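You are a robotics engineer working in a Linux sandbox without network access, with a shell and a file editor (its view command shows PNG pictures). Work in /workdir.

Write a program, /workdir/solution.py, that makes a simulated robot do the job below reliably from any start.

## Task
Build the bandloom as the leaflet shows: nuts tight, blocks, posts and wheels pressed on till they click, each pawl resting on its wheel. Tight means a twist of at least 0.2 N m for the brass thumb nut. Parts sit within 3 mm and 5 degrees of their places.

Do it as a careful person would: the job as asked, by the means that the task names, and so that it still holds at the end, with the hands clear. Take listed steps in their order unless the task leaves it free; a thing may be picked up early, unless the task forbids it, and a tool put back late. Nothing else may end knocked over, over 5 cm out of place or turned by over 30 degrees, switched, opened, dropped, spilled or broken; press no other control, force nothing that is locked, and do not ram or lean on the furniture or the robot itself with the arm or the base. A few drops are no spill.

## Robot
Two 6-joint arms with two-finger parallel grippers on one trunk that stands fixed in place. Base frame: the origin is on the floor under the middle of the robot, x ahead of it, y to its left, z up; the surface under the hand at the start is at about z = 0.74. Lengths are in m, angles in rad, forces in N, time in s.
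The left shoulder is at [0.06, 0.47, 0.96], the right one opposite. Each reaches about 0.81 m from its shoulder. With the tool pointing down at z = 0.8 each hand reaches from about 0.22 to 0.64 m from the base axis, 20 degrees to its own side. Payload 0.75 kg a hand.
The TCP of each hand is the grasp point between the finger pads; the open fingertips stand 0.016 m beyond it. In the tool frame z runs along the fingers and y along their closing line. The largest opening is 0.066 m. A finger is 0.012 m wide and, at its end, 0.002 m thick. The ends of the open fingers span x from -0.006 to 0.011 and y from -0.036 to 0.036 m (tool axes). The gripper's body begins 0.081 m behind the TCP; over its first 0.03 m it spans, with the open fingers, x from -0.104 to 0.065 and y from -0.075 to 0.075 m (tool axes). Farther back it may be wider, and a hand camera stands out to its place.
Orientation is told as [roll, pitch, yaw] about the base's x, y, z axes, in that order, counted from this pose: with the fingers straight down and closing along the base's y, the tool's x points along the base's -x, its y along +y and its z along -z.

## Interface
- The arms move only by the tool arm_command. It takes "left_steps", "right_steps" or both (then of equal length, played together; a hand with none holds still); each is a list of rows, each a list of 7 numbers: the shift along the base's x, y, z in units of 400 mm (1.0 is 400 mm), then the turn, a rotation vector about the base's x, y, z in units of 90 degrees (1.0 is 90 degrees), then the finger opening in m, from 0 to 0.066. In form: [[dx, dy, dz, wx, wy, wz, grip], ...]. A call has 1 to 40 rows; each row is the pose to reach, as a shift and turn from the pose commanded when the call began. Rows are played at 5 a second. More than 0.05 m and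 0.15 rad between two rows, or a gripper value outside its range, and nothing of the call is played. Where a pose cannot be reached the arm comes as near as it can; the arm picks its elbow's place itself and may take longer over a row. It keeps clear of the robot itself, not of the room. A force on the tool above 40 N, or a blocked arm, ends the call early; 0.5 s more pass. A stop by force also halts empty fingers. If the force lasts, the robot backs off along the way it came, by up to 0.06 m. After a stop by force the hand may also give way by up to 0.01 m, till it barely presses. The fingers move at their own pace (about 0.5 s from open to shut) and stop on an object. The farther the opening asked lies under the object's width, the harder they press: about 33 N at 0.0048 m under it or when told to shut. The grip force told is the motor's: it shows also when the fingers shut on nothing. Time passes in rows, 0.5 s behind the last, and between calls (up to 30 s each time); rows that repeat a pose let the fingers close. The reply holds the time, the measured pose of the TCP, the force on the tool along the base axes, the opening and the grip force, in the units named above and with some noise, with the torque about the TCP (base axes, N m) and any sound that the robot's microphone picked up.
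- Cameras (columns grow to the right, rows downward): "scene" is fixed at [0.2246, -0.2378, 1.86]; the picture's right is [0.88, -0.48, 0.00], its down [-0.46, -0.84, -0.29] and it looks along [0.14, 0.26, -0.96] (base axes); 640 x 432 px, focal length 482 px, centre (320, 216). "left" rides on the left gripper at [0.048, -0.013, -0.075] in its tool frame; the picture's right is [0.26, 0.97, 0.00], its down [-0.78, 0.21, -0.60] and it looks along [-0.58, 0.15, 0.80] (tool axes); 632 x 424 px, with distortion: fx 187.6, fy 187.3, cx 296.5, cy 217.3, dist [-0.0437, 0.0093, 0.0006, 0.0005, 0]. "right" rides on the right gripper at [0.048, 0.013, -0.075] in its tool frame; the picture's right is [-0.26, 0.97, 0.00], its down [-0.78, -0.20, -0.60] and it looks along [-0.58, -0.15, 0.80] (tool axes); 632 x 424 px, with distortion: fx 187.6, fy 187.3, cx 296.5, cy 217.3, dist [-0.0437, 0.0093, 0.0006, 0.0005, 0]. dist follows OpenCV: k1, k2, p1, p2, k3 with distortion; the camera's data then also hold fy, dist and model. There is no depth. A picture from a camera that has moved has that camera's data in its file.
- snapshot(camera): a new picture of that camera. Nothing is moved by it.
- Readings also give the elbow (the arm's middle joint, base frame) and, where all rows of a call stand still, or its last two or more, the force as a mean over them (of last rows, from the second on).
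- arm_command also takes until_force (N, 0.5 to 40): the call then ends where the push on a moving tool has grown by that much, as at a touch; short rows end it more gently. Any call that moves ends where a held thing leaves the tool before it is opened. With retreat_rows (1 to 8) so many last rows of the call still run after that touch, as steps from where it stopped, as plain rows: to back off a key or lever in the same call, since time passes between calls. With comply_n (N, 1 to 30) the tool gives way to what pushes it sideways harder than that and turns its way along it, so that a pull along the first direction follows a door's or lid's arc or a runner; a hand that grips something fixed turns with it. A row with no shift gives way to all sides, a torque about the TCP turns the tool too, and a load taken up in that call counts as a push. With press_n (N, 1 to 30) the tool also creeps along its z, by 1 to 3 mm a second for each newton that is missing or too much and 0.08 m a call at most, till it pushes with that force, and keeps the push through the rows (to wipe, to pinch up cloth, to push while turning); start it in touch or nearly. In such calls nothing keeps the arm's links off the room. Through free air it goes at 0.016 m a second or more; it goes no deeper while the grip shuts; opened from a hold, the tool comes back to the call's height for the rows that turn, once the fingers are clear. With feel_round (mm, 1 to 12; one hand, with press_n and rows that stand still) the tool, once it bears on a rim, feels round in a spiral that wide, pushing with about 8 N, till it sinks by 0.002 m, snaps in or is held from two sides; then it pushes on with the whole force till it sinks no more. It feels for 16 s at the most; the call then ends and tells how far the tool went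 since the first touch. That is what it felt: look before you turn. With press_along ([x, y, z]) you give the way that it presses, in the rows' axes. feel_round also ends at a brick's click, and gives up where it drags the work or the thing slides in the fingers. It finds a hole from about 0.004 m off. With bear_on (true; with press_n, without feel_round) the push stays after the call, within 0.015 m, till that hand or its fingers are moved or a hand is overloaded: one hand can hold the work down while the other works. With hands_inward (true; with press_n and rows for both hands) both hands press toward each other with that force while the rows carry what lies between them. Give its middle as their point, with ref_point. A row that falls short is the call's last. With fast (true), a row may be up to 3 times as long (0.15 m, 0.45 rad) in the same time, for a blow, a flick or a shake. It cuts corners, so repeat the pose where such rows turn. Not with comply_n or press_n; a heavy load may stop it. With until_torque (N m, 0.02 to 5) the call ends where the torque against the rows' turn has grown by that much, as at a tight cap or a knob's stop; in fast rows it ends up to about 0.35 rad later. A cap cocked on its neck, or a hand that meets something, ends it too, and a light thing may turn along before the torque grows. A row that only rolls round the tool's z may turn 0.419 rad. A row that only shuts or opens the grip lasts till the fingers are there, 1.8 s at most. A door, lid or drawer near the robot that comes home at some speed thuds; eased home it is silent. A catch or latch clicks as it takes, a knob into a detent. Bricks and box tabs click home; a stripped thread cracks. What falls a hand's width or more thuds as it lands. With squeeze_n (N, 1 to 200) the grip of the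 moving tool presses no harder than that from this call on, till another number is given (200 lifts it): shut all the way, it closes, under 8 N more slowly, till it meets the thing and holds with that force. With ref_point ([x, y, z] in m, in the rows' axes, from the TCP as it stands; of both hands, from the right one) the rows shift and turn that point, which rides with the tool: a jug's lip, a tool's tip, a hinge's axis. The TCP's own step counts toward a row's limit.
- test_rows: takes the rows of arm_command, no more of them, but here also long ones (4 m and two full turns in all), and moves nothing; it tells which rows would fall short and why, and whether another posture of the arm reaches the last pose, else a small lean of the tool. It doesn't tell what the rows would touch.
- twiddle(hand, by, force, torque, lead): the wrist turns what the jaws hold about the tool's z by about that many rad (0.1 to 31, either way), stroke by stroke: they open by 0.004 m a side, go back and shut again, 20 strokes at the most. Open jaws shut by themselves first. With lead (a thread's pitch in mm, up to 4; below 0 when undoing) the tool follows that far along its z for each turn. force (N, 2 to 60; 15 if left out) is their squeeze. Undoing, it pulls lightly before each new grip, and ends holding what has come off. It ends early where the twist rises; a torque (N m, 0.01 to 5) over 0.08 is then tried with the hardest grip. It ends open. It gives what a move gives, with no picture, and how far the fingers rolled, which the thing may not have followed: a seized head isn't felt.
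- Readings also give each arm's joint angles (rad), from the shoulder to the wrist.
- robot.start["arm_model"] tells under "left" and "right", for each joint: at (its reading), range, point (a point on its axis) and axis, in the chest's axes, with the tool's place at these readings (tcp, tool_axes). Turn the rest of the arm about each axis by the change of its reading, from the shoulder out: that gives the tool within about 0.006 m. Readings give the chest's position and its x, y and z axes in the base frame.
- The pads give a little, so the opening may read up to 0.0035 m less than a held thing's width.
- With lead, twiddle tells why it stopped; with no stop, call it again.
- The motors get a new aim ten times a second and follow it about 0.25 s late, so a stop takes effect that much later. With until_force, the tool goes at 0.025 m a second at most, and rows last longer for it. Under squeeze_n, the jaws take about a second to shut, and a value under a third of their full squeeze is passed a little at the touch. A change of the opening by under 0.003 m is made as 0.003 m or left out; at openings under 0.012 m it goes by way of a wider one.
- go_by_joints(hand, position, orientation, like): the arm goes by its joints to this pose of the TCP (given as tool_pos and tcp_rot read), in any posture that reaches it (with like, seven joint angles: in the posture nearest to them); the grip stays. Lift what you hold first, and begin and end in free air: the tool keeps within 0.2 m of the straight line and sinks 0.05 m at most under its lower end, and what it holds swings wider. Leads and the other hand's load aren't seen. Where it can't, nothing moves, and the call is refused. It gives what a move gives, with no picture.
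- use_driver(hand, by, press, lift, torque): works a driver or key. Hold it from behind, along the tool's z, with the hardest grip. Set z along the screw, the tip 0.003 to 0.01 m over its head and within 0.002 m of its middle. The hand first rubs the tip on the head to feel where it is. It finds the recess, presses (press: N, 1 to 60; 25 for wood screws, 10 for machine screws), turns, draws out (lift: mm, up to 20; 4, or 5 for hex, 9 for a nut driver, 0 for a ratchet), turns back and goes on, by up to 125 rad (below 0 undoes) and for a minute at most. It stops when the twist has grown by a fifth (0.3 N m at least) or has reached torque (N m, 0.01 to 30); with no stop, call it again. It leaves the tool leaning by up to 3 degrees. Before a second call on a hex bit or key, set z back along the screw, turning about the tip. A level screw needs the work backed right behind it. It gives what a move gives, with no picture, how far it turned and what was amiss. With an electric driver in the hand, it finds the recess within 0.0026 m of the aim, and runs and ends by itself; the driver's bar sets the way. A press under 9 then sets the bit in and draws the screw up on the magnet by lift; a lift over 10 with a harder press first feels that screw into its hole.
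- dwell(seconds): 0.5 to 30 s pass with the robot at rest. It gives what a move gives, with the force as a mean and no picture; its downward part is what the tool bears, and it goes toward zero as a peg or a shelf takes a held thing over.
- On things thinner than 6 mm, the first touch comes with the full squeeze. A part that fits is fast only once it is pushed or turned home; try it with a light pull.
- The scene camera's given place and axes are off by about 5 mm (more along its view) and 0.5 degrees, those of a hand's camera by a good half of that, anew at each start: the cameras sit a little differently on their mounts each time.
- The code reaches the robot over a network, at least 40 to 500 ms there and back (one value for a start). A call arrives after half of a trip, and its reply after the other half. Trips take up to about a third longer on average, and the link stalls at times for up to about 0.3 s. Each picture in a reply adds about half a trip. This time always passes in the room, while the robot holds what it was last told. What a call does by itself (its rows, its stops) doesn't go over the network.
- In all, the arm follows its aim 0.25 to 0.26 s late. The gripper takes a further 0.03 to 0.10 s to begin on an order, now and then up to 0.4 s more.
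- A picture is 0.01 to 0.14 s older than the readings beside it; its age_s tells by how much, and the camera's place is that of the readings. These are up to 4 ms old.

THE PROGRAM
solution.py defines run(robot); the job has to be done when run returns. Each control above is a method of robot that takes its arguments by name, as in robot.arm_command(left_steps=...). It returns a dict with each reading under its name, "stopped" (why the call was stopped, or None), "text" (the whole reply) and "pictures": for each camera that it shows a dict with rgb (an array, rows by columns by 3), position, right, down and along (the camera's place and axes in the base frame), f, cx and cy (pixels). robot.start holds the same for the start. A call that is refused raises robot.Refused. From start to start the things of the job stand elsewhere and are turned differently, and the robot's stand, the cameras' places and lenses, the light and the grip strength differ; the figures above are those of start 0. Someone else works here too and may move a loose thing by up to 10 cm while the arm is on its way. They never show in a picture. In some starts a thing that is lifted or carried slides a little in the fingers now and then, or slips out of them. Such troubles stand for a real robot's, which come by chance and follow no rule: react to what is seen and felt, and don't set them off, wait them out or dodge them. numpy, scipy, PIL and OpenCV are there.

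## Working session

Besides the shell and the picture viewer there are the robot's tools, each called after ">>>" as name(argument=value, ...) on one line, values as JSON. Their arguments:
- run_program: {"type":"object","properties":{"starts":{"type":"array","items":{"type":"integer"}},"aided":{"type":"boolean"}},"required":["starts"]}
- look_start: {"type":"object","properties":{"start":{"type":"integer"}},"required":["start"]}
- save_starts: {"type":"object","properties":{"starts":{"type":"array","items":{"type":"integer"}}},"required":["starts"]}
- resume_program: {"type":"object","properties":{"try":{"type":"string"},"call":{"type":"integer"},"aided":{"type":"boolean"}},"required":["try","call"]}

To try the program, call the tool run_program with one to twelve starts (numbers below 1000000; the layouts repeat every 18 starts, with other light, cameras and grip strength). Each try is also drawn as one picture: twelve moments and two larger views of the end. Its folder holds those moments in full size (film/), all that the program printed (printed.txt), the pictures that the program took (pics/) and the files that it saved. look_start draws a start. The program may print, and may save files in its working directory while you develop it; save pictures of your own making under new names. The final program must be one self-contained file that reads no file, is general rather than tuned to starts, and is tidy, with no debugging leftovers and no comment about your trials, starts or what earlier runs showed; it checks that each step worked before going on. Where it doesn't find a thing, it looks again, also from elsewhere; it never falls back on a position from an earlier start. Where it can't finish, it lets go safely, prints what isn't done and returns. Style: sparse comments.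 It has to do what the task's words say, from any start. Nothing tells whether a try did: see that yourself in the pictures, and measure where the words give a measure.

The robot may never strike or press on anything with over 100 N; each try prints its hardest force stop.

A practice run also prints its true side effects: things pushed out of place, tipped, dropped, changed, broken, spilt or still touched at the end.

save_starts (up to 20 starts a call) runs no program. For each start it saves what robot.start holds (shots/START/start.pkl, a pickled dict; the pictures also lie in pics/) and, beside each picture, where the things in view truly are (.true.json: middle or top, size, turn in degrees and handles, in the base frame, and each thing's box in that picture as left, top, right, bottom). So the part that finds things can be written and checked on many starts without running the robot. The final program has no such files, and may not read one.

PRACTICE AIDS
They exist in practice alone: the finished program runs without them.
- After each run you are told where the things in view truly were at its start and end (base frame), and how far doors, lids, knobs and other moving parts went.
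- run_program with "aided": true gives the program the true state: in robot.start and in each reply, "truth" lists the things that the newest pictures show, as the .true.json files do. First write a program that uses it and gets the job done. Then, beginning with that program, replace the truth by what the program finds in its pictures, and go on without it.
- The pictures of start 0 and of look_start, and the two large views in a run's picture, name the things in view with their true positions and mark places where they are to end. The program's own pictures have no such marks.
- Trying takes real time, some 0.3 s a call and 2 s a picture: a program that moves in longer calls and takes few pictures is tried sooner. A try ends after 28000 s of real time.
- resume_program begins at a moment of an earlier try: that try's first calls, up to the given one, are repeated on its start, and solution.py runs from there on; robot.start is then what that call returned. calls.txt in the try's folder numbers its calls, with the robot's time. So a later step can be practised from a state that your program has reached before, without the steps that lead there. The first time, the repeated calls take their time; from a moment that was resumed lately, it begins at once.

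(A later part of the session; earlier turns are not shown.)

```bash
cd /workdir; cat dev/harness.py dev/debug.py dev/tr.sh dev/dry.py dev/v.py dev/ck.py
```

```text
# dev harness: call counting, checkpoints, overlays
import io, traceback, glob
sys.path.insert(0,'/workdir/dev')
def mm(x,k=1): return ' '.join('%.*f'%(k,v*1e3) for v in np.ravel(x))
OUT=open('trace.txt','a')
def say(*a): print('[%d]'%Proxy.n,*a,file=OUT,flush=True)
class Proxy:
    n=0;last=None
    def __init__(s,r): s.r=r;s.start=r.start;s.Refused=r.Refused
    def __getattr__(s,name):
        f=getattr(s.r,name)
        def call(**k):
            Proxy.n+=1
            try: out=f(**k)
            except s.Refused as e: say('REFUSED',name,str(e)[:200]);raise
            if 'left_tool_pos' in out:
                Proxy.last=(Proxy.n,key(out))
                extra=[l for l in out['text'].splitlines() if not any(l.startswith(p) for p in ('clock','left_','right_','chest','left joints allow','right joints allow')) and 'joints allow' not in l]
                if extra or out['stopped']: say('  >>',name,out['stopped'] or '',' / '.join(l for l in extra if l!=out['stopped'])[:700])
            return out
        return call
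def key(r): return '%.1f_%s'%(r['clock'],'_'.join('%.4f'%x for x in np.r_[r['left_tool_pos'][:2],r['right_tool_pos'][:2]]))
NAMED={k.name+str(i):k for i,k in enumerate(KINDS+[SHEET,LEAFLET,PLATE]+[k for k,_ in FITTINGS])}
NAMED.update({'shape'+n:k.shape for n,k in list(NAMED.items())})
class Out(pickle.Pickler):
    def persistent_id(s,o):
        if isinstance(o,Proxy): return 'robot'
        if isinstance(o,(Kind,Shape)): return next(n for n,k in NAMED.items() if k is o)
    def reducer_override(s,o):
        if isinstance(o,np.random.Generator): return np.random.default_rng,(int(o.bit_generator.state['state']['state']%1000),)
        if isinstance(o,View): o.maps={}
        if isinstance(o,type) and o.__module__==View.__module__: return str,('cls:'+o.__name__,)
        if type(o).__module__==View.__module__ and not isinstance(o,type) and not callable(o): return getattr,(Maker,type(o).__name__),o.__dict__
        return NotImplemented
class _Maker:
    def __getattr__(s,n): c=globals()[n];return c.__new__(c)
    def __reduce__(s): raise
Maker=_Maker()
Out.persistent_id0=Out.persistent_id
Out.persistent_id=lambda s,o:'maker' if o is Maker else s.persistent_id0(o)
def dump(o,path):
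    with open(path,'wb') as f: Out(f).dump(o)
def undump(path,robot=None):
    class In(pickle.Unpickler):
        def persistent_load(s,n): return robot if n=='robot' else Maker if n=='maker' else NAMED[n]
    return In(open(path,'rb')).load()
def checkpoint(job,what=''):
    os.makedirs('/workdir/dev/ck',exist_ok=True)
    dump((Proxy.last[0],job),'/workdir/dev/ck/%s.pkl'%Proxy.last[1]);say('== checkpoint',Proxy.last[0],what,'cpu %.0f'%time.process_time())
def on_hold(job,view,d,f):
    say('  hold',mm(d),'fit %.2f'%f);on_look(job,view,[t for t in job.things if t in job.loom or t.kind is SHEET])
def on_look(job,view,marks):
    import lib
    held=[a.held for a in job.arms if a.held]
    im=lib.label(lib.overlay(view,marks+[h for h in held if h not in marks],1.5,(110,40,480,370),scenery=job.scenery(),gamma=.8),Proxy.n)
    cv2.imwrite('look%04d.jpg'%Proxy.n,im,[cv2.IMWRITE_JPEG_QUALITY,88])
    dump((job,view),'look%04d.pkl'%Proxy.n) if KEEP else 0
KEEP=True
def on_survey(job,views):
    dump((job,views),'survey.pkl')
    say(' '.join('%s %s'%(k.name[:3],','.join('%d'%(100*t.merit) for t in job.things if t.kind is k)+'-'*(k.count-sum(t.kind is k for t in job.things))) for k in KINDS[1:]))
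HOOKS.update(look=on_look,survey=on_survey,checkpoint=checkpoint,say=say,hold=on_hold)
def begin(robot,cls):
    robot=Proxy(robot)
    if robot.start['clock']>0:
        num=lambda k:np.array(k.split('_'),float)*(.01,1,1,1,1)
        f=min(sorted(glob.glob('/workdir/dev/ck/*.pkl'),key=os.path.getmtime)[::-1],key=lambda f:round(abs(num(os.path.basename(f)[:-4])-num(key(robot.start)))@(3,1,1,1,1),3))
        assert abs(num(os.path.basename(f)[:-4])-num(key(robot.start))).max()<.03,(f,key(robot.start))
        n,job=undump(f,robot);Proxy.n=n;Proxy.last=(n,key(robot.start))
        job.__class__=cls
        for k,v in dict(steps=goals(),still=job.loose(),drags=0,failures=0).items(): job.__dict__.setdefault(k,v)
        for t in job.things: t.__dict__.setdefault('lost',False)
        for a in job.arms: a.__dict__.setdefault('heard',[]);a.read(robot.start);a.__dict__.setdefault('adrift',False)
        for a in job.arms:
            if abs(a.aim-a.q-a.lead(a.q,0)).max()>.015 and not a.held: a.aim,a.adrift=a.q+a.lead(a.q,0),1.
            if not hasattr(a,'lens'): a.lens=View(pickle.load(open('/workdir/shots/0/start.pkl','rb'))['pictures'][a.side])
        fresh=goals()
        for g,h in zip(sum(fresh,[]),sum(job.steps,[])): g.thing=h.thing;g.done=h.thing is not None
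        job.steps=fresh
        return job,True
    return cls(robot),False


import pickle, time, os, sys
np.set_printoptions(precision=4, suppress=True, linewidth=200)
LOG, HOOKS = [], {}
def log(tag, *a):
    if tag in HOOKS: return HOOKS[tag](*a)
    if tag in ('play', 'glide', 'option'): LOG.append((tag,) + tuple({k: v for k, v in x.items() if k != 'pictures'} if isinstance(x, dict) else x.copy() if isinstance(x, np.ndarray) else x for x in a))
def savelog():
    pickle.dump(LOG, open('log.pkl', 'wb'))
#!/bin/bash
# tr.sh RUN [grep-pattern] : trace of the newest (or given) run
d=$(ls -d /workdir/runs/${1:-*}* | tail -1); [ -z "$1" ] && d=$(ls -d /workdir/runs/* | tail -1)
echo $d; grep -E "${2:-.}" $d/trace.txt | cut -c1-${3:-170}
# kinematic dry run of the job on cached layouts: no pictures, ideal arms
from ds import *
import loom,io
BUF=io.StringIO();loom.BUF=BUF
exec(open('/workdir/dev/harness.py').read().replace("open('trace.txt','a')","BUF"),loom.__dict__)
loom.HOOKS['checkpoint']=lambda *a:0
N=dict(calls=0,rows=0,looks=0)
def play(s,aims,grip=None,**how):
    s.grip=s.grip if grip is None else float(np.clip(grip,0,WIDEST));N['calls']+=1;N['rows']+=len(aims)
    s.gap=max(s.grip,getattr(s,'want',.0056)) if s.grip==0 else s.grip;s.aim=aims[-1];s.stopped=None;s.heard+=['snap']*(s.grip<.016 and not s.held);return True
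glide0=Arm.glide
def glide(s,path,*a,**k):
    glide0(s,path,*a,**k);s.q=s.aim=path[-1]
    if slack(s.q)<-.02: loom.say('OUT OF RANGE',s.side,s.q)
    return True
def sweep(s,path,*a,**k):
    return roll(s,path[-1][5],path[-1])
Arm.sweep=sweep
def roll(s,to,aim=None,*a,**k):
    aim=s.aim if aim is None else aim
    if s.grip==0: s.turned=getattr(s,'turned',0)+to-s.aim[5]
    s.q=np.r_[aim[:5] if s.grip==0 else s.q[:5],to];s.aim=np.r_[aim[:5],to];s.torque=np.array([0,0,.1+.5*max(0,getattr(s,'turned',0)-37)]);N['calls']+=1;return True
screw0=Builder.screw
def screw(s,goal):
    for arm in s.arms: arm.turned=0;arm.want=.025
    screw0(s,goal)
Builder.screw=screw;Arm.roll=roll;Arm.feel=lambda *a,**k:None;Arm.go_by_joints=lambda s,q:setattr(s,'q',q)
Arm.play,Arm.glide=play,glide;Arm.snapshot=lambda s:None
def count(*a,**k): N['looks']+=1
loom.rate=lambda t,*a:1
route0=loom.route
def route(arm,q,room,*a):
    p=route0(arm,q,room,*a)
    if p is None: loom.say('NOROUTE slack %.2f'%slack(q),'clear',[round(room.clearance([s]),3) for s in arm.solids(arm.q)[:-1]],[round(room.clearance([s]),3) for s in arm.solids(q)[:-1]],arm.q.round(1),q.round(1))
    return p
loom.route=route
close0=Builder.close
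def close(s,arm,t,G,w): arm.want=w;close0(s,arm,t,G,w)
Builder.close=close;drag0=Builder.drag
def drag(s,*a): s.arms[0].want=.0056;drag0(s,*a)
Builder.drag=drag
Builder.take_stock=lambda s:[s.park(a) for a in s.arms]
for name in ('look','look_in_hand','look_across','find_loom'): setattr(Builder,name,count)
def make(n):
    arms,scene,things,views=cached(n,'found');job=Job(arms[0].robot);job.arms=arms;job.things=things;job.loom=[t for t in things if t.kind is BASE]
    for a in arms: a.heard=[];a.q=a.joints(pose(expm(-1.1*a.sign*EZ)@DOWN,(.18,.23*a.sign,1)))
    for t in job.loose():
        if t.shape.radius<.06 and strain(t,[x for x in things if x.kind in (SHEET,BASE)])>.001 and lowest([t.solid])<level_at(things,t.centre): t.T=moved(t.T,EZ*(level_at(things,t.centre)-lowest([t.solid])).clip(0,.004))
    return job
if __name__=='__main__':
  for n in map(int,sys.argv[1:]):
    job=make(n);t0=time.process_time();BUF.truncate(0);BUF.seek(0);N.update(calls=0,rows=0,looks=0);fails=[]
    try: job.site_base()
    except Mishap as e: fails.append('site: %s'%e)
    for step in job.steps:
        for goal in step:
            try: job.take_stock();job.place(goal)
            except (Mishap,IndexError) as e:
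                fails.append(str(e));loom.say('FAIL',e)
                t=next((a.held for a in job.arms if a.held),None) or (job.loose(goal.kind)+[None])[0]
                for a in job.arms: a.held=None;a.gap=WIDEST;a.q=a.joints(pose(expm(-1.1*a.sign*EZ)@DOWN,(.18,.23*a.sign,1)))
                if t: fails[-1]+=' %s%s'%(t.centre.round(2),t.T[2,:3].round(1));t.in_hand=False;t.T=job.base.T@goal.T;job.loom.append(t)
    txt=BUF.getvalue();open('/tmp/dry%d.txt'%n,'w').write(txt)
    print(n,'%.0fs'%(time.process_time()-t0),*N.values(),'base',job.base.T[:2,3].round(3),'%.0f'%np.degrees(heading(job.base.T[:3,0])),'str %.1f'%job.stretch(job.base.T),'site',txt.count('site'),'closes',txt.count('close'),'oor',txt.count('OUT OF'),fails,flush=True)
import sys,cv2,glob,os
from mont import mont
d=sorted(glob.glob('/workdir/runs/%03d_*'%int(sys.argv[1].split(':')[0])))
d=d[0] if ':' not in sys.argv[1] else [x for x in d if x.endswith('start'+sys.argv[1].split(':')[1])][0]
fs=glob.glob(d+'/look*.jpg')
ims=[cv2.imread(min(fs,key=lambda f:abs(int(f[-8:-4])-int(n)))) for n in sys.argv[2:]]
mont(ims,'/tmp/a.png',3 if len(ims)!=4 else 2)
from lib import *
import loom,io,glob,os
exec(open('/workdir/dev/harness.py').read().replace("open('trace.txt','a')","sys.stdout"),loom.__dict__)
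from loom import *
def look(run,n):
    d=glob.glob('/workdir/runs/%03d_*'%int(str(run).split(':')[0]));d=d[0] if ':' not in str(run) else [x for x in d if x.endswith('start'+run.split(':')[1])][0]
    return loom.undump('%s/look%04d.pkl'%(d,n))
mm=loom.mm
```

View /workdir/pics/leaflet.png

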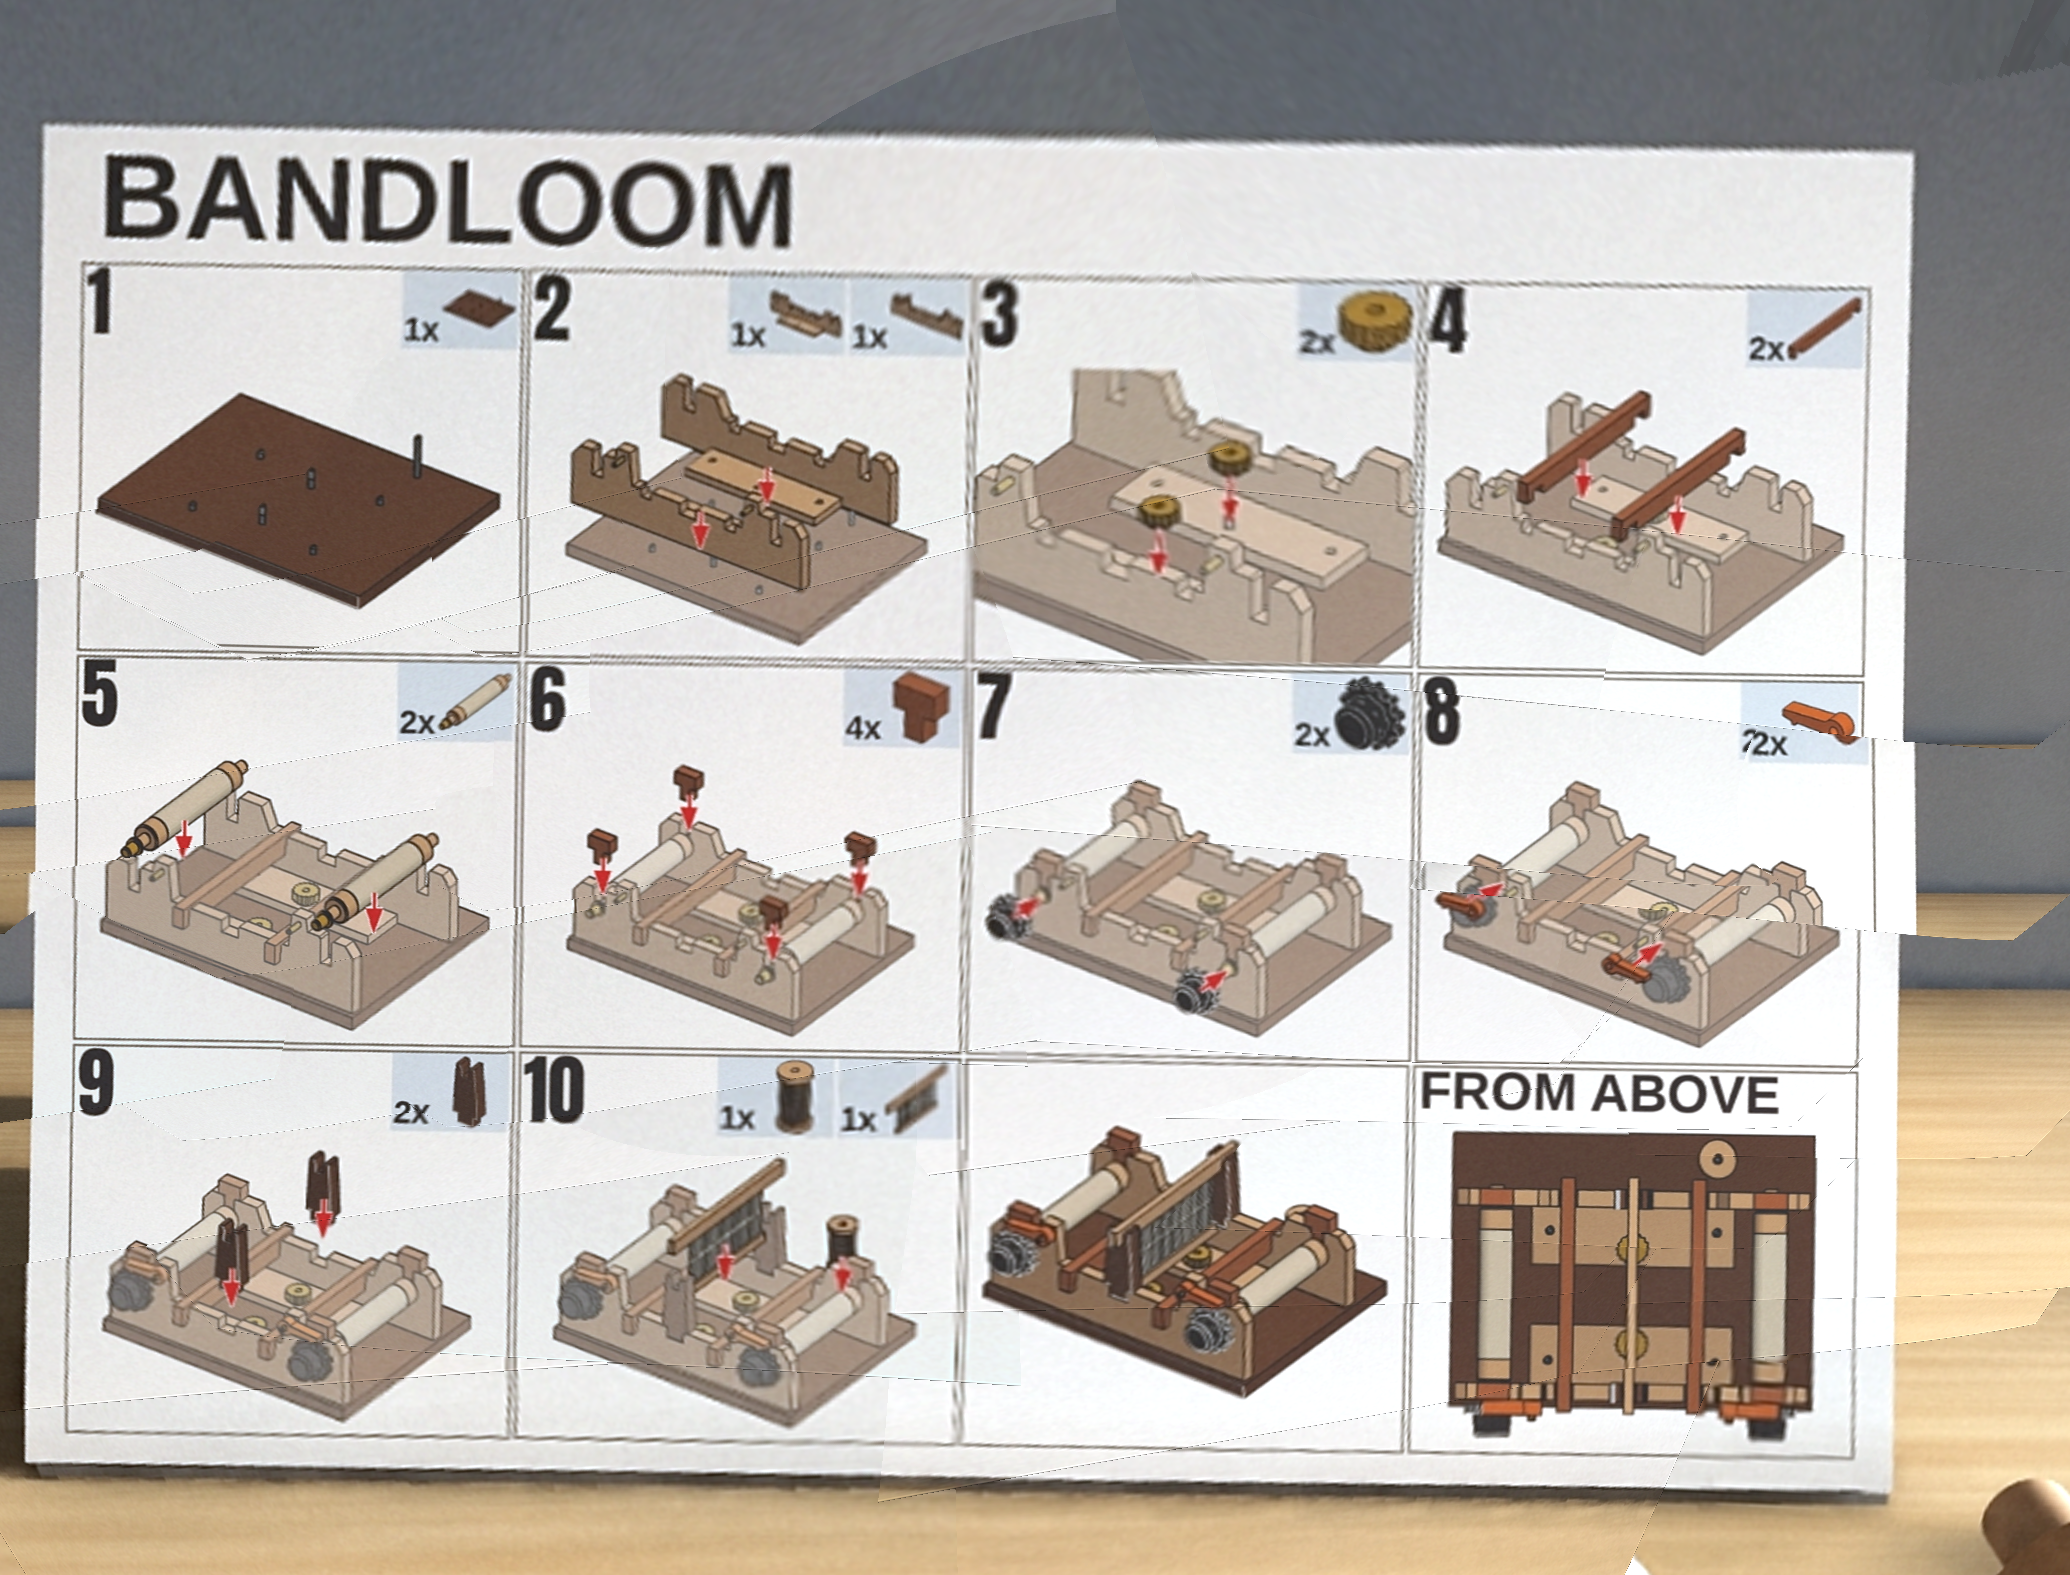

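```bash
cd /workdir; cat src/c_see.py; ls runs | tail -5; cat runs/038*/printed.txt | head -50
```

```text
# ---------------------------------------------------------------- pictures and edge fitting

def sample(image, uv):
    uv = np.asarray(uv, np.float32)
    flat = uv.reshape(-1, 2)
    flat = np.concatenate([flat, np.zeros((-len(flat) % 256 + 256, 2), np.float32)]).reshape(-1, 256, 2)
    out = cv2.remap(image, flat, None, cv2.INTER_LINEAR, borderMode=cv2.BORDER_REPLICATE)
    return out.reshape((-1,) + image.shape[2:])[:uv.size // 2].reshape(uv.shape[:-1] + image.shape[2:]).astype(np.float32)


def strength(g):
    g = np.maximum(g - 0.8, 0)
    return g / (g + 3.0)


class View:
    """A picture with its camera; T is the camera's pose, x to the right, y down, z along the view."""

    def __init__(self, picture):
        self.rgb = np.asarray(picture['rgb'], np.uint8)
        u, _, v = np.linalg.svd(np.array([picture['right'], picture['down'], picture['along']]).T)
        self.T = self.told = pose(u @ v, picture['position'])
        self.f = np.array([picture['f'], picture.get('fy', picture['f'])])
        self.c = np.array([picture['cx'], picture['cy']]) - 0.5
        self.dist = np.array(picture.get('dist', np.zeros(5)), float)
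        self.size = np.array(self.rgb.shape[1::-1])
        self.covered = np.zeros(self.size[::-1] // 2, bool)
        self.maps, self.arm = {}, None

    def lens(self, X):
        """Pixels of points in the camera's frame."""
        k1, k2, p1, p2 = self.dist[:4].tolist()
        z = np.maximum(X[..., 2], 1e-3)
        x, y = X[..., 0] / z, X[..., 1] / z
        r2 = np.minimum(x * x + y * y, 6)
        k = 1 + r2 * (k1 + k2 * r2)
        return np.stack([x * k + 2 * p1 * x * y + p2 * (r2 + 2 * x * x),
                         y * k + p1 * (r2 + 2 * y * y) + 2 * p2 * x * y], -1) * self.f + self.c

    def project(self, P):
        return self.lens((np.asarray(P) - self.T[:3, 3]) @ self.T[:3, :3])

    def flow(self, P):
        """Pixels of the points, and how they move for a metre along each world axis."""
        uv = self.project(P[..., None, :] + np.eye(4, 3, -1) * 1e-5)
        return uv[..., 0, :], (uv[..., 1:, :] - uv[..., :1, :]) * 1e5

    def cells(self, uv):
        """Flat indices into the half-size maps; whatever is out of the picture falls on their rim."""
        w, h = self.size // 2
        return np.clip(uv[..., 1] * 0.5 + 0.25, 0, h - 1).astype(np.int32) * w + np.clip(uv[..., 0] * 0.5 + 0.25, 0, w - 1).astype(np.int32)

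    def cover(self, solids, grow=2):
        """Marks the (shape, pose) pairs as hiding what is behind them."""
        mask = self.covered.astype(np.uint8)
        for shape, T in solids:
            for hull in shape.hulls:
                P = apply(T, hull)
                P = ((P[:, None] + np.linspace(0, 1, 5)[:, None, None, None] * (P - P[:, None])).reshape(-1, 3) - self.T[:3, 3]) @ self.T[:3, :3]
                P = P[P[:, 2] > 0.3 * np.hypot(P[:, 0], P[:, 1])]
                if len(P) > 2:
                    outline = cv2.convexHull((self.lens(P) / 2).astype(np.int32))
                    cv2.fillConvexPoly(mask, outline, 1)
                    cv2.polylines(mask, [outline], True, 1, 2 * grow)
        self.covered, self.maps = mask > 0, {}

    def open_to(self, P, others=(), covers=True):
        """Which points are in the picture and not behind the hand or the given (shape, pose) pairs."""
        uv = self.project(P)
        ok = ((uv > 3) & (uv < self.size - 4)).all(-1) & ~(self.covered.ravel()[self.cells(uv)] & covers)
        for shape, T in others:
            back, i = inv(T), np.flatnonzero(ok)
            if len(i):
                ok[i] = ~shape.hides(apply(back, P[i]), apply(back, self.T[:3, 3]))
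        return ok

    def edge_map(self, reach):
        """Half-size maps of edge strength within reach, above that of the neighbourhood, for twelve directions."""
        if reach not in self.maps:
            tone = cv2.GaussianBlur(np.sqrt(self.rgb.astype(np.float32) + 12) * 16, (0, 0), 0.7)
            gx, gy = cv2.Sobel(tone, -1, 1, 0, scale=1 / 8), cv2.Sobel(tone, -1, 0, 1, scale=1 / 8)
            a, b, c = (cv2.transform(x, np.full((1, 3), 1 / 3)) for x in (gx * gx, gy * gy, gx * gy))
            level, way = strength(0.6 * np.sqrt(a + b)), (cv2.phase(a - b, 2 * c) * (127.9 / PI)).astype(np.uint8)
            disc = cv2.getStructuringElement(cv2.MORPH_ELLIPSE, (2 * reach + 1,) * 2)
            maps = []
            for i in range(12):
                x = level * cv2.LUT(way, np.exp(5 * np.cos(np.arange(256) * PI / 128 - i * PI / 6) - 5).astype(np.float32))
                x = cv2.GaussianBlur(cv2.resize(cv2.dilate(x, disc), self.size // 2, interpolation=cv2.INTER_AREA), (0, 0), 0.3 * reach + 0.1)
                x = (x - 0.7 * cv2.blur(x, (4 * reach + 7,) * 2)) * ~self.covered
                x[[0, -1]], x[:, [0, -1]] = 0, 0
                maps.append((127 * x).astype(np.int8).ravel())
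            self.maps[reach] = np.array(maps)
        return self.maps[reach]


def facing(shape, eye):
    """Which edge samples are outlines or creases seen from the eyes, given in the shape's frame."""
    a, b = (eye.astype(np.float32) @ N.T.astype(np.float32) - (shape.P * N).sum(1).astype(np.float32) for N in (shape.N1, shape.N2))
    return a * b < 0, (np.minimum(a, b) > 0.002) & ~shape.smooth


def edge_scores(view, shape, poses, shifts, reach, count=40):
    """For each pose and each shift of it: the mean edge strength along the shape's edges."""
    maps, (w, h) = view.edge_map(reach), view.size // 2
    shifts, scores = np.c_[shifts, np.ones(len(shifts))].T.astype(np.float32), []
    for part in np.array_split(poses, len(poses) * max(count * shifts.shape[1], 4 * len(shape.P)) // 400000 + 1):
        if not len(part):
            continue
        outline, crease = facing(shape, apply(inv(part), view.T[:3, 3]))
        total = np.cumsum((outline + np.float32(0.5) * crease) * (shape.length * shape.exposed).astype(np.float32), axis=1)
        i = np.array([np.searchsorted(t, (np.arange(count) + 0.5) / count * t[-1]) for t in total])
        R = np.swapaxes(part[:, :3, :3], 1, 2)
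        uv, flow = view.flow(shape.P[i] @ R + part[:, None, :3, 3])
        t = ((shape.T[i] @ R)[..., None, :] @ flow)[..., 0, :]
        bins = np.round(np.arctan2(t[..., 0], -t[..., 1]) * 12 / PI).astype(np.int32) % 12
        motion = (np.concatenate([flow, uv[..., None, :] + 0.5], -2) / 2).reshape(-1, 4, 2).astype(np.float32)
        u, v = (np.clip(motion[..., k] @ shifts, 0, n - 1).astype(np.int32) for k, n in enumerate((int(w), int(h))))
        v *= int(w)
        v += u
        v += bins.reshape(-1, 1) * maps.shape[1]
        scores.append(maps.take(v).reshape(len(part), count, -1).sum(1, dtype=np.int32))
    return np.concatenate(scores) / np.float32(127 * count)


class Edges:
    """The edge samples of one shape that one view can show."""

    def __init__(self, view, shape, T, others=(), covers=True, spacing=2.5):
        self.view = view
        eye = apply(inv(T), view.T[:3, 3])
        outline, crease = facing(shape, eye)
        i = np.flatnonzero((outline | crease) & shape.exposed)
        P = apply(T, shape.P[i])
        span = np.linalg.norm(view.project(P + shape.T[i] @ T[:3, :3].T * shape.length[i, None]) - view.project(P), axis=1)
        keep = np.diff(np.floor(np.r_[0, np.cumsum(np.minimum(span, spacing))] / spacing)) > 0
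        i, P = i[keep], P[keep]
        ok = view.open_to(P, others, covers)
        ok[ok] = ~shape.hides(shape.P[i[ok]], eye)
        i = i[ok]
        self.outline, self.line, self.P, self.T = outline[i], shape.line[i], shape.P[i], shape.T[i]

    def __len__(self):
        return len(self.P)

    def place(self, T):
        """World points, their pixels, the edge normals there, and the motion along them for a metre along each world axis."""
        P = apply(T, self.P)
        uv, flow = self.view.flow(P)
        t = unit(((self.T @ T[:3, :3].T)[:, None] @ flow)[:, 0])
        n = np.stack([-t[:, 1], t[:, 0]], 1)
        return P, uv, n, (flow @ n[..., None])[..., 0]

    def contrast(self, uv, n, offsets):
        """Steepness of the picture across each sample at evenly spaced offsets, and its brightness there."""
        step = offsets[1] - offsets[0]
        k = max(1, int(round(0.75 / step)))
        grid = uv[:, None] + n[:, None] * (offsets[0] + step * np.arange(-k, len(offsets) + k))[:, None]
        along = np.stack([n[:, 1], -n[:, 0]], 1)[:, None] * 0.8
        tone = (sample(self.view.rgb, grid + along) + sample(self.view.rgb, grid - along)) / 2
        joined = ((self.line[1:] == self.line[:-1]) & (abs(np.diff(uv, axis=0)).max(1) < 14))[:, None, None].astype(np.float32)
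        total, count = tone.copy(), np.ones((len(tone), 1, 1), np.float32)
        total[1:] += tone[:-1] * joined
        total[:-1] += tone[1:] * joined
        count[1:] += joined
        count[:-1] += joined
        total /= count
        g = (total[:, 2 * k:] - total[:, :-2 * k]) / (2 * k * step)
        return np.sqrt((g * g).mean(2)), total[:, k:-k].mean(2)

    def match(self, uv, n, sigma):
        """For each sample: the offset of the picture's edge along the normal, the trust in it, and how well it fits."""
        step = 0.5 if sigma < 2.1 else 1.0 if sigma < 5 else 2.0
        k = int(np.ceil((2.2 * sigma + 1) / step))
        s = np.arange(-k, k + 1) * step
        g, tone = self.contrast(uv, n, s)
        a, b, c = g[:, :-2], g[:, 1:-1], g[:, 2:]
        at = s[1:-1] + step * np.clip(0.5 * (c - a) / np.maximum(2 * b - a - c, 1e-6), -0.5, 0.5)
        w = (b >= a) * (b > c) * strength(8 * b / np.sqrt(tone[:, 1:-1] + 12)) * np.exp(-0.5 * (at / sigma) ** 2)
        total = w.sum(1)
        return (w * at).sum(1) / (total + 1e-9), total / (total + 0.25), w.max(1)


class Thing:
    def __init__(self, kind, T):
        self.kind, self.shape, self.T = kind, kind.shape, T
        self.in_hand, self.lost, self.fit, self.merit = False, False, 1.0, 1.0

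    @property
    def centre(self):
        return apply(self.T, self.kind.centre)

    @property
    def solid(self):
        return self.shape, self.T


def in_front(view, thing, things):
    """The solids that may hide a part of the thing."""
    others = [t for t in things if t is not thing and t.kind is not SHEET]
    rays = np.array([apply(t.T, t.shape.middle) for t in [thing] + others]) - view.T[:3, 3]
    far, radii = np.linalg.norm(rays, axis=1), np.array([t.shape.radius for t in [thing] + others])
    cone = np.arcsin(np.minimum(radii / far, 1)) + PI * (radii > far)
    near = (angle(rays, rays[0]) < cone + cone[0]) & (far - radii < far[0] + radii[0])
    return [t.solid for t, close in zip(others, near[1:]) if close]


def spread(*sizes):
    """The covariance of independent motions, each given as (shift, turn) or as six numbers."""
    return np.diag(np.concatenate([np.repeat(s, 6 // len(s)) for s in sizes]) ** 2 + 1e-14)


def adjust(pairs, groups, prior, sigmas, scenery=(), offset=0.0):
    """Moves each group of views and things as one body until the edges of the (view, thing) pairs fit.

    prior is the covariance of the groups' motions, offset how far they have moved already.
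    Returns that motion, its covariance, and each pair's count of samples and mean fit.
    """
    trust, x = np.linalg.inv(prior), np.zeros(6 * len(groups)) + offset
    for k, sigma in enumerate(sigmas):
        if k % 3 == 0:
            edges = [Edges(v, t.shape, t.T, in_front(v, t, scenery), not t.in_hand) for v, t in pairs]
        origins = [getattr(g[0], 'centre', g[0].T[:3, 3]) for g in groups]
        H, b, fits = trust.copy(), -trust @ x, np.zeros((len(pairs), 2))
        for (view, thing), e, fit in zip(pairs, edges, fits):
            if len(e) < 3:
                continue
            P, uv, n, G = e.place(thing.T)
            r, w, good = e.match(uv, n, sigma)
            fit[:] = len(e), np.average(good, weights=1 + e.outline)
            signs = [(i, (thing in g) - (view in g)) for i, g in enumerate(groups) if (thing in g) != (view in g)]
            if signs:
                J = np.concatenate([s * np.c_[G, np.cross(P - origins[i], G)] for i, s in signs], 1)
                cols = np.concatenate([6 * i + np.arange(6) for i, _ in signs])
                shared = np.bincount(e.line, w)[e.line] * (0.02 + (G * G).sum(1) * 0.00012 ** 2)
                w = w * (0.6 + 0.4 * e.outline) / (0.25 * sigma ** 2 + shared)
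                H[np.ix_(cols, cols)] += (J.T * w) @ J
                b[cols] += J.T @ (w * r)
        step = np.linalg.solve(H, b) * (1.25 if k < len(sigmas) - 1 else 1)
        x += step
        for g, origin, s in zip(groups, origins, step.reshape(-1, 6)):
            motion = nudged(pose(p=origin), s) @ pose(p=-origin)
            for member in g:
                member.T = motion @ member.T
    return x, np.linalg.inv(H), fits
034_start0
035_start0
036_start0
037_start0
038_start0
```

```bash
cd /workdir; ls runs; cat build.py; grep -h checkpoint runs/020_start0/trace.txt | head -5
```

```text
002_start1
003_start0
004_start0
005_start0
006_start0
007_start0
007_start1
007_start2
007_start3
007_start4
007_start5
008_start0
009_start0
010_start0
011_start0
012_start0
013_start0
014_start0
015_start1
016_start0
016_start2
016_start3
016_start4
016_start5
016_start6
016_start7
016_start8
016_start9
017_start10
017_start11
017_start12
017_start13
017_start14
017_start15
017_start16
017_start17
018_start0
019_start0
020_start0
021_start0
022_start0
023_start0
024_start0
025_start0
026_start0
027_start0
028_start0
029_start0
030_start0
031_start0
032_start0
033_start0
034_start0
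035_start0
036_start0
037_start0
038_start0
import glob,sys,os,re
src=''.join(open(f).read() for f in sorted(glob.glob('/workdir/src/[a-z]_*.py')))
os.makedirs('/workdir/build',exist_ok=True)
open('/workdir/build/loom.py','w').write(src+open('/workdir/dev/debug.py').read())
final=''.join(l for l in src.splitlines(True) if not l.rstrip().endswith('#dbg'))
open('/workdir/build/final.py','w').write(final)
if len(sys.argv)>1:
    if sys.argv[1]=='final': open('/workdir/solution.py','w').write(final)
    else: open('/workdir/solution.py','w').write(src+open('/workdir/dev/debug.py').read()+open(sys.argv[1]).read())
[61] == checkpoint 61  cpu 31
```

```bash
cd /workdir; cat src/f_find.py
```

```text
# ---------------------------------------------------------------- finding parts

CELL, LAYER = 0.003, 0.007


def level_at(things, xy):
    """The height of the table, the mat or the base at these places."""
    xy = np.asarray(xy)[..., :2]
    z = np.full(xy.shape[:-1], TABLE)
    for t in things:
        if t.kind in (SHEET, PLATE, BASE):
            p = (xy - t.T[:2, 3]) @ t.T[:2, :2]
            z = np.where(((p > t.shape.lo[:2]) & (p < t.shape.hi[:2])).all(-1), np.maximum(t.T[2, 3], z), z)
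    return z


def overlap(a, b):
    """How deep two things reach into one another."""
    if norm(apply(a.T, a.shape.middle) - apply(b.T, b.shape.middle)) > a.shape.radius + b.shape.radius:
        return -1.0
    a, b = sorted((a, b), key=lambda t: t.shape.radius)
    P = np.r_[a.shape.skin(0.004), [h.mean(0) for h in a.shape.hulls]]
    return -b.shape.distance(apply(inv(b.T) @ a.T, P)).min()


def best_views(views, thing, things, count):
    """The views that show the thing largest and clearest, with weights."""
    P = thing.shape.skin(thing.shape.radius / 2)
    P = apply(thing.T, P[::len(P) // 12 + 1] * 0.7 + thing.kind.centre * 0.3)
    rays = [P - v.T[:3, 3] for v in views]
    worth = np.array([np.minimum(v.f[0] / np.linalg.norm(ray, axis=1), 1300) * (unit(ray) @ v.T[:3, 2] > 0.4) * (0.5 - unit(ray)[:, 2]) * v.open_to(P)
                      for v, ray in zip(views, rays)])
    order = np.argsort(-worth.mean(1))[:2 * count]
    worth = np.array([worth[i] * views[i].open_to(P, in_front(views[i], thing, things)) for i in order])
    worth = worth.mean(1) * (worth > 0).mean(1)
    keep = [i for i in np.argsort(-worth)[:count] if worth[i] > 0]
    return [views[order[i]] for i in keep], worth[keep] / (worth[keep].sum() + 1e-9)


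@functools.cache
def attitudes(kind, leaning, spacing):
    """Poses in which the kind lies on the level 0 with its centre over the origin: firmly, or in any way."""
    ups = list(kind.ups if leaning else kind.ups[:max(kind.stands, 1)])
    for tilt in (0.33, 0.66) if leaning else ():
        for up, a in itertools.product(kind.ups, np.arange(0, 2 * PI, 0.35 / tilt)):
            u = swing(EZ, up) @ expm([tilt * np.cos(a), tilt * np.sin(a), 0]) @ EZ
            if (kind.same[:, :3, :3] @ u @ np.transpose(ups)).max() < np.cos(0.25):
                ups.append(u)
    poses = []
    for u in ups:
        span = 2 * PI / np.sum(kind.same[:, :3, :3] @ u @ u > 0.9999)
        yaws = np.linspace(0, span, int(span * kind.shape.radius / spacing) + 1 if span > 1 else 1, endpoint=False)
        poses.append(kind.resting(u, yaws, np.zeros((len(yaws), 2)), 0.0))
    return np.concatenate(poses)


def rate(thing, views, things):
    """Notes how well the pictures bear out the thing's edges, from 0 to 1."""
    total, count = 0.0, 0.0
    for v in views:
        e = Edges(v, thing.shape, thing.T, in_front(v, thing, things), not thing.in_hand)
        if len(e) > 2:
            good = e.match(*e.place(thing.T)[1:3], 1.3)[2]
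            total, count = total + good @ (1 + e.outline) / 2, count + np.sum(1 + e.outline) / 2
    thing.fit = total / (count + 8)
    return thing.fit


def refine(thing, views, things, sigmas=(3, 2.5, 2, 2, 1.5, 1.2)):
    adjust([(v, thing) for v in views], [[thing]], spread((0.004, min(0.2, 0.008 / thing.shape.radius))), sigmas, things)
    rate(thing, views, things)
    return thing


def alike(kind, A, B, tolerance):
    return abs(apply(kind.nearest(A, B), kind.shape.corners) - apply(B, kind.shape.corners)).max() < tolerance


def seek(kind, poses, shifts, views, things, tries=4):
    """The best fitting thing among these poses, all near one place, and shifts of them."""
    views, weights = best_views(views, Thing(kind, poses[0]), things, 5)
    if not views:
        return None
    scores = sum(w * edge_scores(v, kind.shape, poses, shifts, 2, 40 + int(250 * kind.shape.radius)) for v, w in zip(views, weights))
    tried, found = [], []
    for i in np.argsort(-scores.max(1))[:40]:
        T = moved(poses[i], shifts[np.argmax(scores[i])])
        if len(found) < tries and not any(alike(kind, T, U, 0.006) for U in tried):
            found.append(refine(Thing(kind, T), views, things))
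            tried += [T, found[-1].T]
    return max(found, key=lambda t: t.fit)


def box_of(reach, step, heights=(0,)):
    across = np.arange(-reach, reach + step / 2, step)
    return grid(across, across, heights)


def rested(kind, T, things):
    """The pose near T in which the thing lies lowest on the table, the mat and the base."""
    centre, P = apply(T, kind.centre), apply(T, kind.shape.skin(kind.shape.radius / 8))
    P = P[P[:, 2] < P[:, 2].min() + 0.02]
    A = np.c_[np.ones(len(P)), (P - centre)[:, 1], (centre - P)[:, 0]]
    rise, a, b = linprog((1, 0, 0), -A, P[:, 2] - level_at(things, P), bounds=[(None, None)] + [(-0.3, 0.3)] * 2).x
    return nudged(pose(p=centre), np.array([0, 0, rise, a, b, 0])) @ pose(p=-centre) @ T


def grey_of(view, things):
    """The mat's tones in this view, or as its camera last saw them."""
    mat, eye = things[0], view.arm or view
    P = apply(mat.T, grid(np.arange(-8, 9), np.arange(-21, 22), [0]) * 0.02)
    P = P[view.open_to(P, [t.solid for t in things[1:]]) & (unit(P - view.T[:3, 3]) @ view.T[:3, 2] > 0.4)]
    if len(P) > 20:
        eye.grey = np.median(tones(sample(view.rgb, view.project(P))), 0)
    return getattr(eye, 'grey', np.array([0, 0, 4.7]))


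def colours(tone):
    """Two maps from tones that are relative to the mat's: red less yellow, and black."""
    warmth, green, light = np.moveaxis(tone, -1, 0)
    rose = green - 0.36 * warmth
    red = np.minimum(rose / 0.09 + 2.8 * (warmth - 0.45).clip(0), (warmth + 0.5 * light - 0.17) / 0.28)
    yellow = np.minimum(-rose / 0.09 - 0.35, (warmth - 0.33) / 0.22)
    return np.dstack([red.clip(0, 1) - yellow.clip(0, 1), (-light - warmth.clip(0)).clip(-1, 1)])


class Relief:
    """What the views agree on at each height over a part of the table: level edges (two layers), redness and darkness."""

    def __init__(self, views, things, lo, hi, top=0.09):
        self.lo, self.things = np.array(lo), things
        self.size = X, Y = (np.ceil((hi - self.lo) / (4 * CELL)) * 4).astype(int)
        ground = np.float32(grid(np.arange(X), np.arange(Y), [0]) * CELL + np.r_[lo, 0]).reshape(X, Y, 3)
        level = np.float32(level_at(things, ground))
        ground = cv2.resize(ground, (Y // 4, X // 4), interpolation=cv2.INTER_AREA)
        sums = np.zeros((int(top / LAYER) + 1, 5, X, Y), np.float32)
        for v in views:
            picture = cv2.GaussianBlur(v.rgb.astype(np.float32), (0, 0), 0.8)
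            hues, picture = colours(tones(picture) - grey_of(v, things)), np.sqrt(picture + 12) * 16
            for k, layer in enumerate(sums):
                ground[..., 2] = MAT + k * LAYER
                ray, (uv, flow) = ground - v.T[:3, 3], v.flow(ground.astype(float))
                far = np.linalg.norm(ray, axis=-1)
                w = v.open_to(ground.reshape(-1, 3)).reshape(far.shape) * (ray @ v.T[:3, 2] > 0.4 * far)
                w = w * np.minimum(v.f[0] / far, 900) * (ray[..., 2] / far) ** 2
                uv, flow, w = (cv2.resize(np.float32(x), (Y, X)) for x in (uv, flow[..., 2, :], w))
                uv += flow * (level - np.float32(MAT))[..., None]
                seen, hue = (cv2.remap(np.float32(x), uv, None, cv2.INTER_LINEAR) for x in (picture, hues))
                gx, gy = cv2.Sobel(seen, -1, 0, 1, scale=1 / 8), cv2.Sobel(seen, -1, 1, 0, scale=1 / 8)
                a, b, c = (cv2.transform(x, np.full((1, 3), 1 / 3)) for x in (gx * gx, gy * gy, gx * gy))
                s = w * strength(0.6 * np.sqrt(a + b)) / (a + b + 1e-6)
                layer += [(b - a) * s, -2 * c * s, w * hue[..., 0], w * hue[..., 1], w]
        self.maps = sums[:, :4] / (sums[:, 4:] + 100)
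        for layer in self.maps:
            layer[:2] = [cv2.GaussianBlur(x, (0, 0), 0.6) - cv2.blur(x, (13, 13)) for x in layer[:2]]
        for t in things:
            self.erase(t)

    def cells(self, P):
        return np.round(np.c_[P[:, :2] - self.lo, P[:, 2] - level_at(self.things, P)] / (CELL, CELL, LAYER)).astype(int)

    def erase(self, thing):
        """Takes a known thing's edges and colour out of the maps."""
        c = (self.cells(apply(thing.T, thing.shape.P))[:, None] + grid(*[(-1, 0, 1)] * 3)).reshape(-1, 3)
        x, y, z = c[((c >= 0) & (c < np.r_[self.size, len(self.maps)])).all(1)].T
        self.maps[z, :2, x, y] *= 0.2
        if thing.kind in KINDS + [LEAFLET]:
            mask = np.zeros(self.size, np.uint8)
            for hull in thing.shape.hulls:
                cv2.fillConvexPoly(mask, cv2.convexHull(np.int32(self.cells(apply(thing.T, hull))[:, 1::-1])), 1)
            self.maps[:max(z, default=0) + 2, 0 if thing.kind is LEAFLET else 2:] *= 1 - cv2.dilate(mask, np.ones((3, 3)))

    def taps(self, kind, T, tint=1):
        """Where the maps should show the kind at the pose T: rows of x, y, height, map and weight."""
        s, (colour, weight, _) = kind.shape, LOOKS[kind]
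        P, t = apply(T, s.P), s.T @ T[:3, :3].T
        total = np.cumsum(s.length * s.exposed * (abs(t[:, 2]) < 0.4) * np.where(np.maximum(s.N1 @ T[2, :3], s.N2 @ T[2, :3]) > 0.3, 1, 0.3))
        n = 24 + int(300 * s.radius)
        i = np.searchsorted(total, (np.arange(n) + 0.5) / n * total[-1])
        rows = [np.c_[P[i], np.full(n, k), w / n] for k, w in enumerate((t[i, 0] ** 2 - t[i, 1] ** 2, 2 * t[i, 0] * t[i, 1]))]
        Q = apply(T, s.skin(min(0.004, s.radius / 6)))
        Q = Q[np.argsort(-Q[:, 2])]
        spot, first = np.unique(np.round(Q[:, :2] / CELL), axis=0, return_index=True)
        around = (spot[:, None] + 2 * np.array([(1, 0), (-1, 0), (0, 1), (0, -1)])).reshape(-1, 2)
        around = around[~np.isin(around @ (1000, 1), spot @ (1000, 1))]
        for R, w in ((Q[first] * (1, 1, 0.8), tint * weight), (np.c_[around * CELL, np.full(len(around), 0.005)], -0.5 * tint * weight)):
            R = R[np.linspace(0, len(R) - 1, n).astype(int)]
            rows.append(np.c_[R, np.full(n, colour), np.full(n, w / n)])
        return np.concatenate(rows)

    def support(self, thing):
        """How well the maps bear the thing out."""
        origin = thing.centre * (1, 1, 0) + level_at(self.things, thing.centre) * EZ
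        rows = self.taps(thing.kind, moved(thing.T, -origin))
        x, y, z = np.round((rows[:, :3] + np.r_[origin[:2] - self.lo, 0]) / (CELL, CELL, LAYER)).astype(int).clip(0, np.r_[self.size, len(self.maps)] - 1).T
        return self.maps[z, rows[:, 3].astype(int), x, y] @ rows[:, 4]

    def places(self, kind, count, tint=1):
        """The poses of firm rest at which the maps show the kind best."""
        poses, (X, Y), n = attitudes(kind, False, 0.007), self.size, int(1.3 * kind.shape.radius / CELL) + 4
        maps = np.pad(self.maps, ((0, 0), (0, 0), (n, n), (n, n)))
        best, which = np.full((X, Y), -1, np.float32), np.zeros((X, Y), int)
        for k, T in enumerate(poses):
            score, rows = np.zeros((X, Y), np.float32), self.taps(kind, T, tint)
            for (x, y, z, m), w in zip(np.round(rows[:, :4] / (CELL, CELL, LAYER, 1)).astype(int), rows[:, 4]):
                score = cv2.scaleAdd(maps[min(z, len(maps) - 1), m, n + x:n + x + X, n + y:n + y + Y], w, score)
            which[score > best], best = k, np.maximum(best, score)
        for _ in range(count):
            i, j = best_of(best)
            xy = self.lo + CELL * np.array([i, j])
            yield moved(poses[which[i, j]], np.r_[xy, level_at(self.things, xy)]), best[i, j]
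            best[max(i - 4, 0):i + 5, max(j - 4, 0):j + 5] = -1


def variants(kind, T, things, leaning):
    """Poses and shifts to try for a thing that lies about at T."""
    centre = apply(T, kind.centre)
    if kind.shape.radius < 0.06:
        poses = moved(attitudes(kind, leaning, 0.005), centre * (1, 1, 0) + level_at(things, centre) * EZ)
        return poses, box_of(0.007, 0.0035, (-0.006, 0, 0.005, 0.01) if leaning else (-0.005, 0, 0.005))
    middle = pose(p=apply(T, kind.shape.middle))
    turns = turn(EZ, grid((0, PI) if len(kind.same) == 1 else (0,), (0, -0.025, 0.025)).sum(1))
    poses = [rested(kind, U, things) for U in middle @ turns @ inv(middle) @ T]
    rolls = expm(np.multiply.outer((0, -0.07, 0.07) + (-0.15, 0.15) * leaning, T[:3, 0]))
    poses = np.concatenate([pose(rolls @ U[:3, :3], U[:3, 3]) for U in poses])
    return poses, grid(np.arange(-3, 4) * 0.004, np.arange(-4, 5) * 0.003, (-0.004, 0, 0.004)) @ turn(EZ, heading(T[:3, 0]))[:3, :3].T


def strain(thing, things):
    """How far the thing floats, or reaches into others."""
    P = apply(thing.T, thing.shape.skin(max(0.004, thing.shape.radius / 12)))
    return abs(max([(level_at(things, P) - P[:, 2]).max()] + [overlap(thing, t) for t in things if t is not thing and t.kind is not SHEET]))


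def find(kinds, views, things, lo, hi, doubt=0.3):
    """Adds to the things those of these kinds that they lack, as far as the views show them between two corners."""
    def lacking(kind):
        return kind.count - sum(t.kind is kind for t in things)

    def judge(thing):
        clash = max(overlap(thing, t) for t in things if t.kind in KINDS) > 0.0035
        thing.merit = thing.fit + relief.support(thing) - 30 * max(strain(thing, things) - 0.0025, 0) - clash - LOOKS[thing.kind][2]
        log('option', thing.kind.name, thing.T, thing.fit, relief.support(thing), thing.merit)  #dbg
        return thing

    def accept(least):
        while options and max(t.merit for t in options) > least:
            thing = max(options, key=lambda t: t.merit)
            options.remove(thing)
            if lacking(thing.kind) > 0 and judge(thing).merit > least:
                things.append(thing)
                relief.erase(thing)

    relief, tried = Relief(views, things, lo, hi), set()
    options = [seek(kind, things[0].T[None] @ T, box_of(0.003, 0.003), views, things, 1) for kind in kinds for T in HOLDERS.get(kind, ())
               if lacking(kind) > 0 and ((lo < (things[0].T @ T)[:2, 3]) & (hi > (things[0].T @ T)[:2, 3])).all()]
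    options = [judge(t) for t in options if t]
    accept(0)
    for leaning, extra, tint, least in ((False, 2, 1, 0.1), (True, 2, 1, 0), (True, 5, 1, -0.1), (True, 5, 0.15, -0.3))[:2 + 2 * (doubt > 0)]:
        for group in ((HEDDLE, BEAM, BRACE, PLAIN, EARED), (WHEEL, NUT, BOBBIN), (POST, BLOCK, PAWL)):
            for kind in (k for k in group if k in kinds and lacking(k) > 0):
                for T, _ in relief.places(kind, lacking(kind) + extra * (1 + kind.round), tint):
                    key = (kind, leaning) + tuple(T.round(4).ravel())
                    thing = key not in tried and seek(kind, *variants(kind, T, things, leaning), views, things, 2 + leaning)
                    tried.add(key)
                    options += [judge(thing)] if thing else []
            accept(max(least, -doubt))
```

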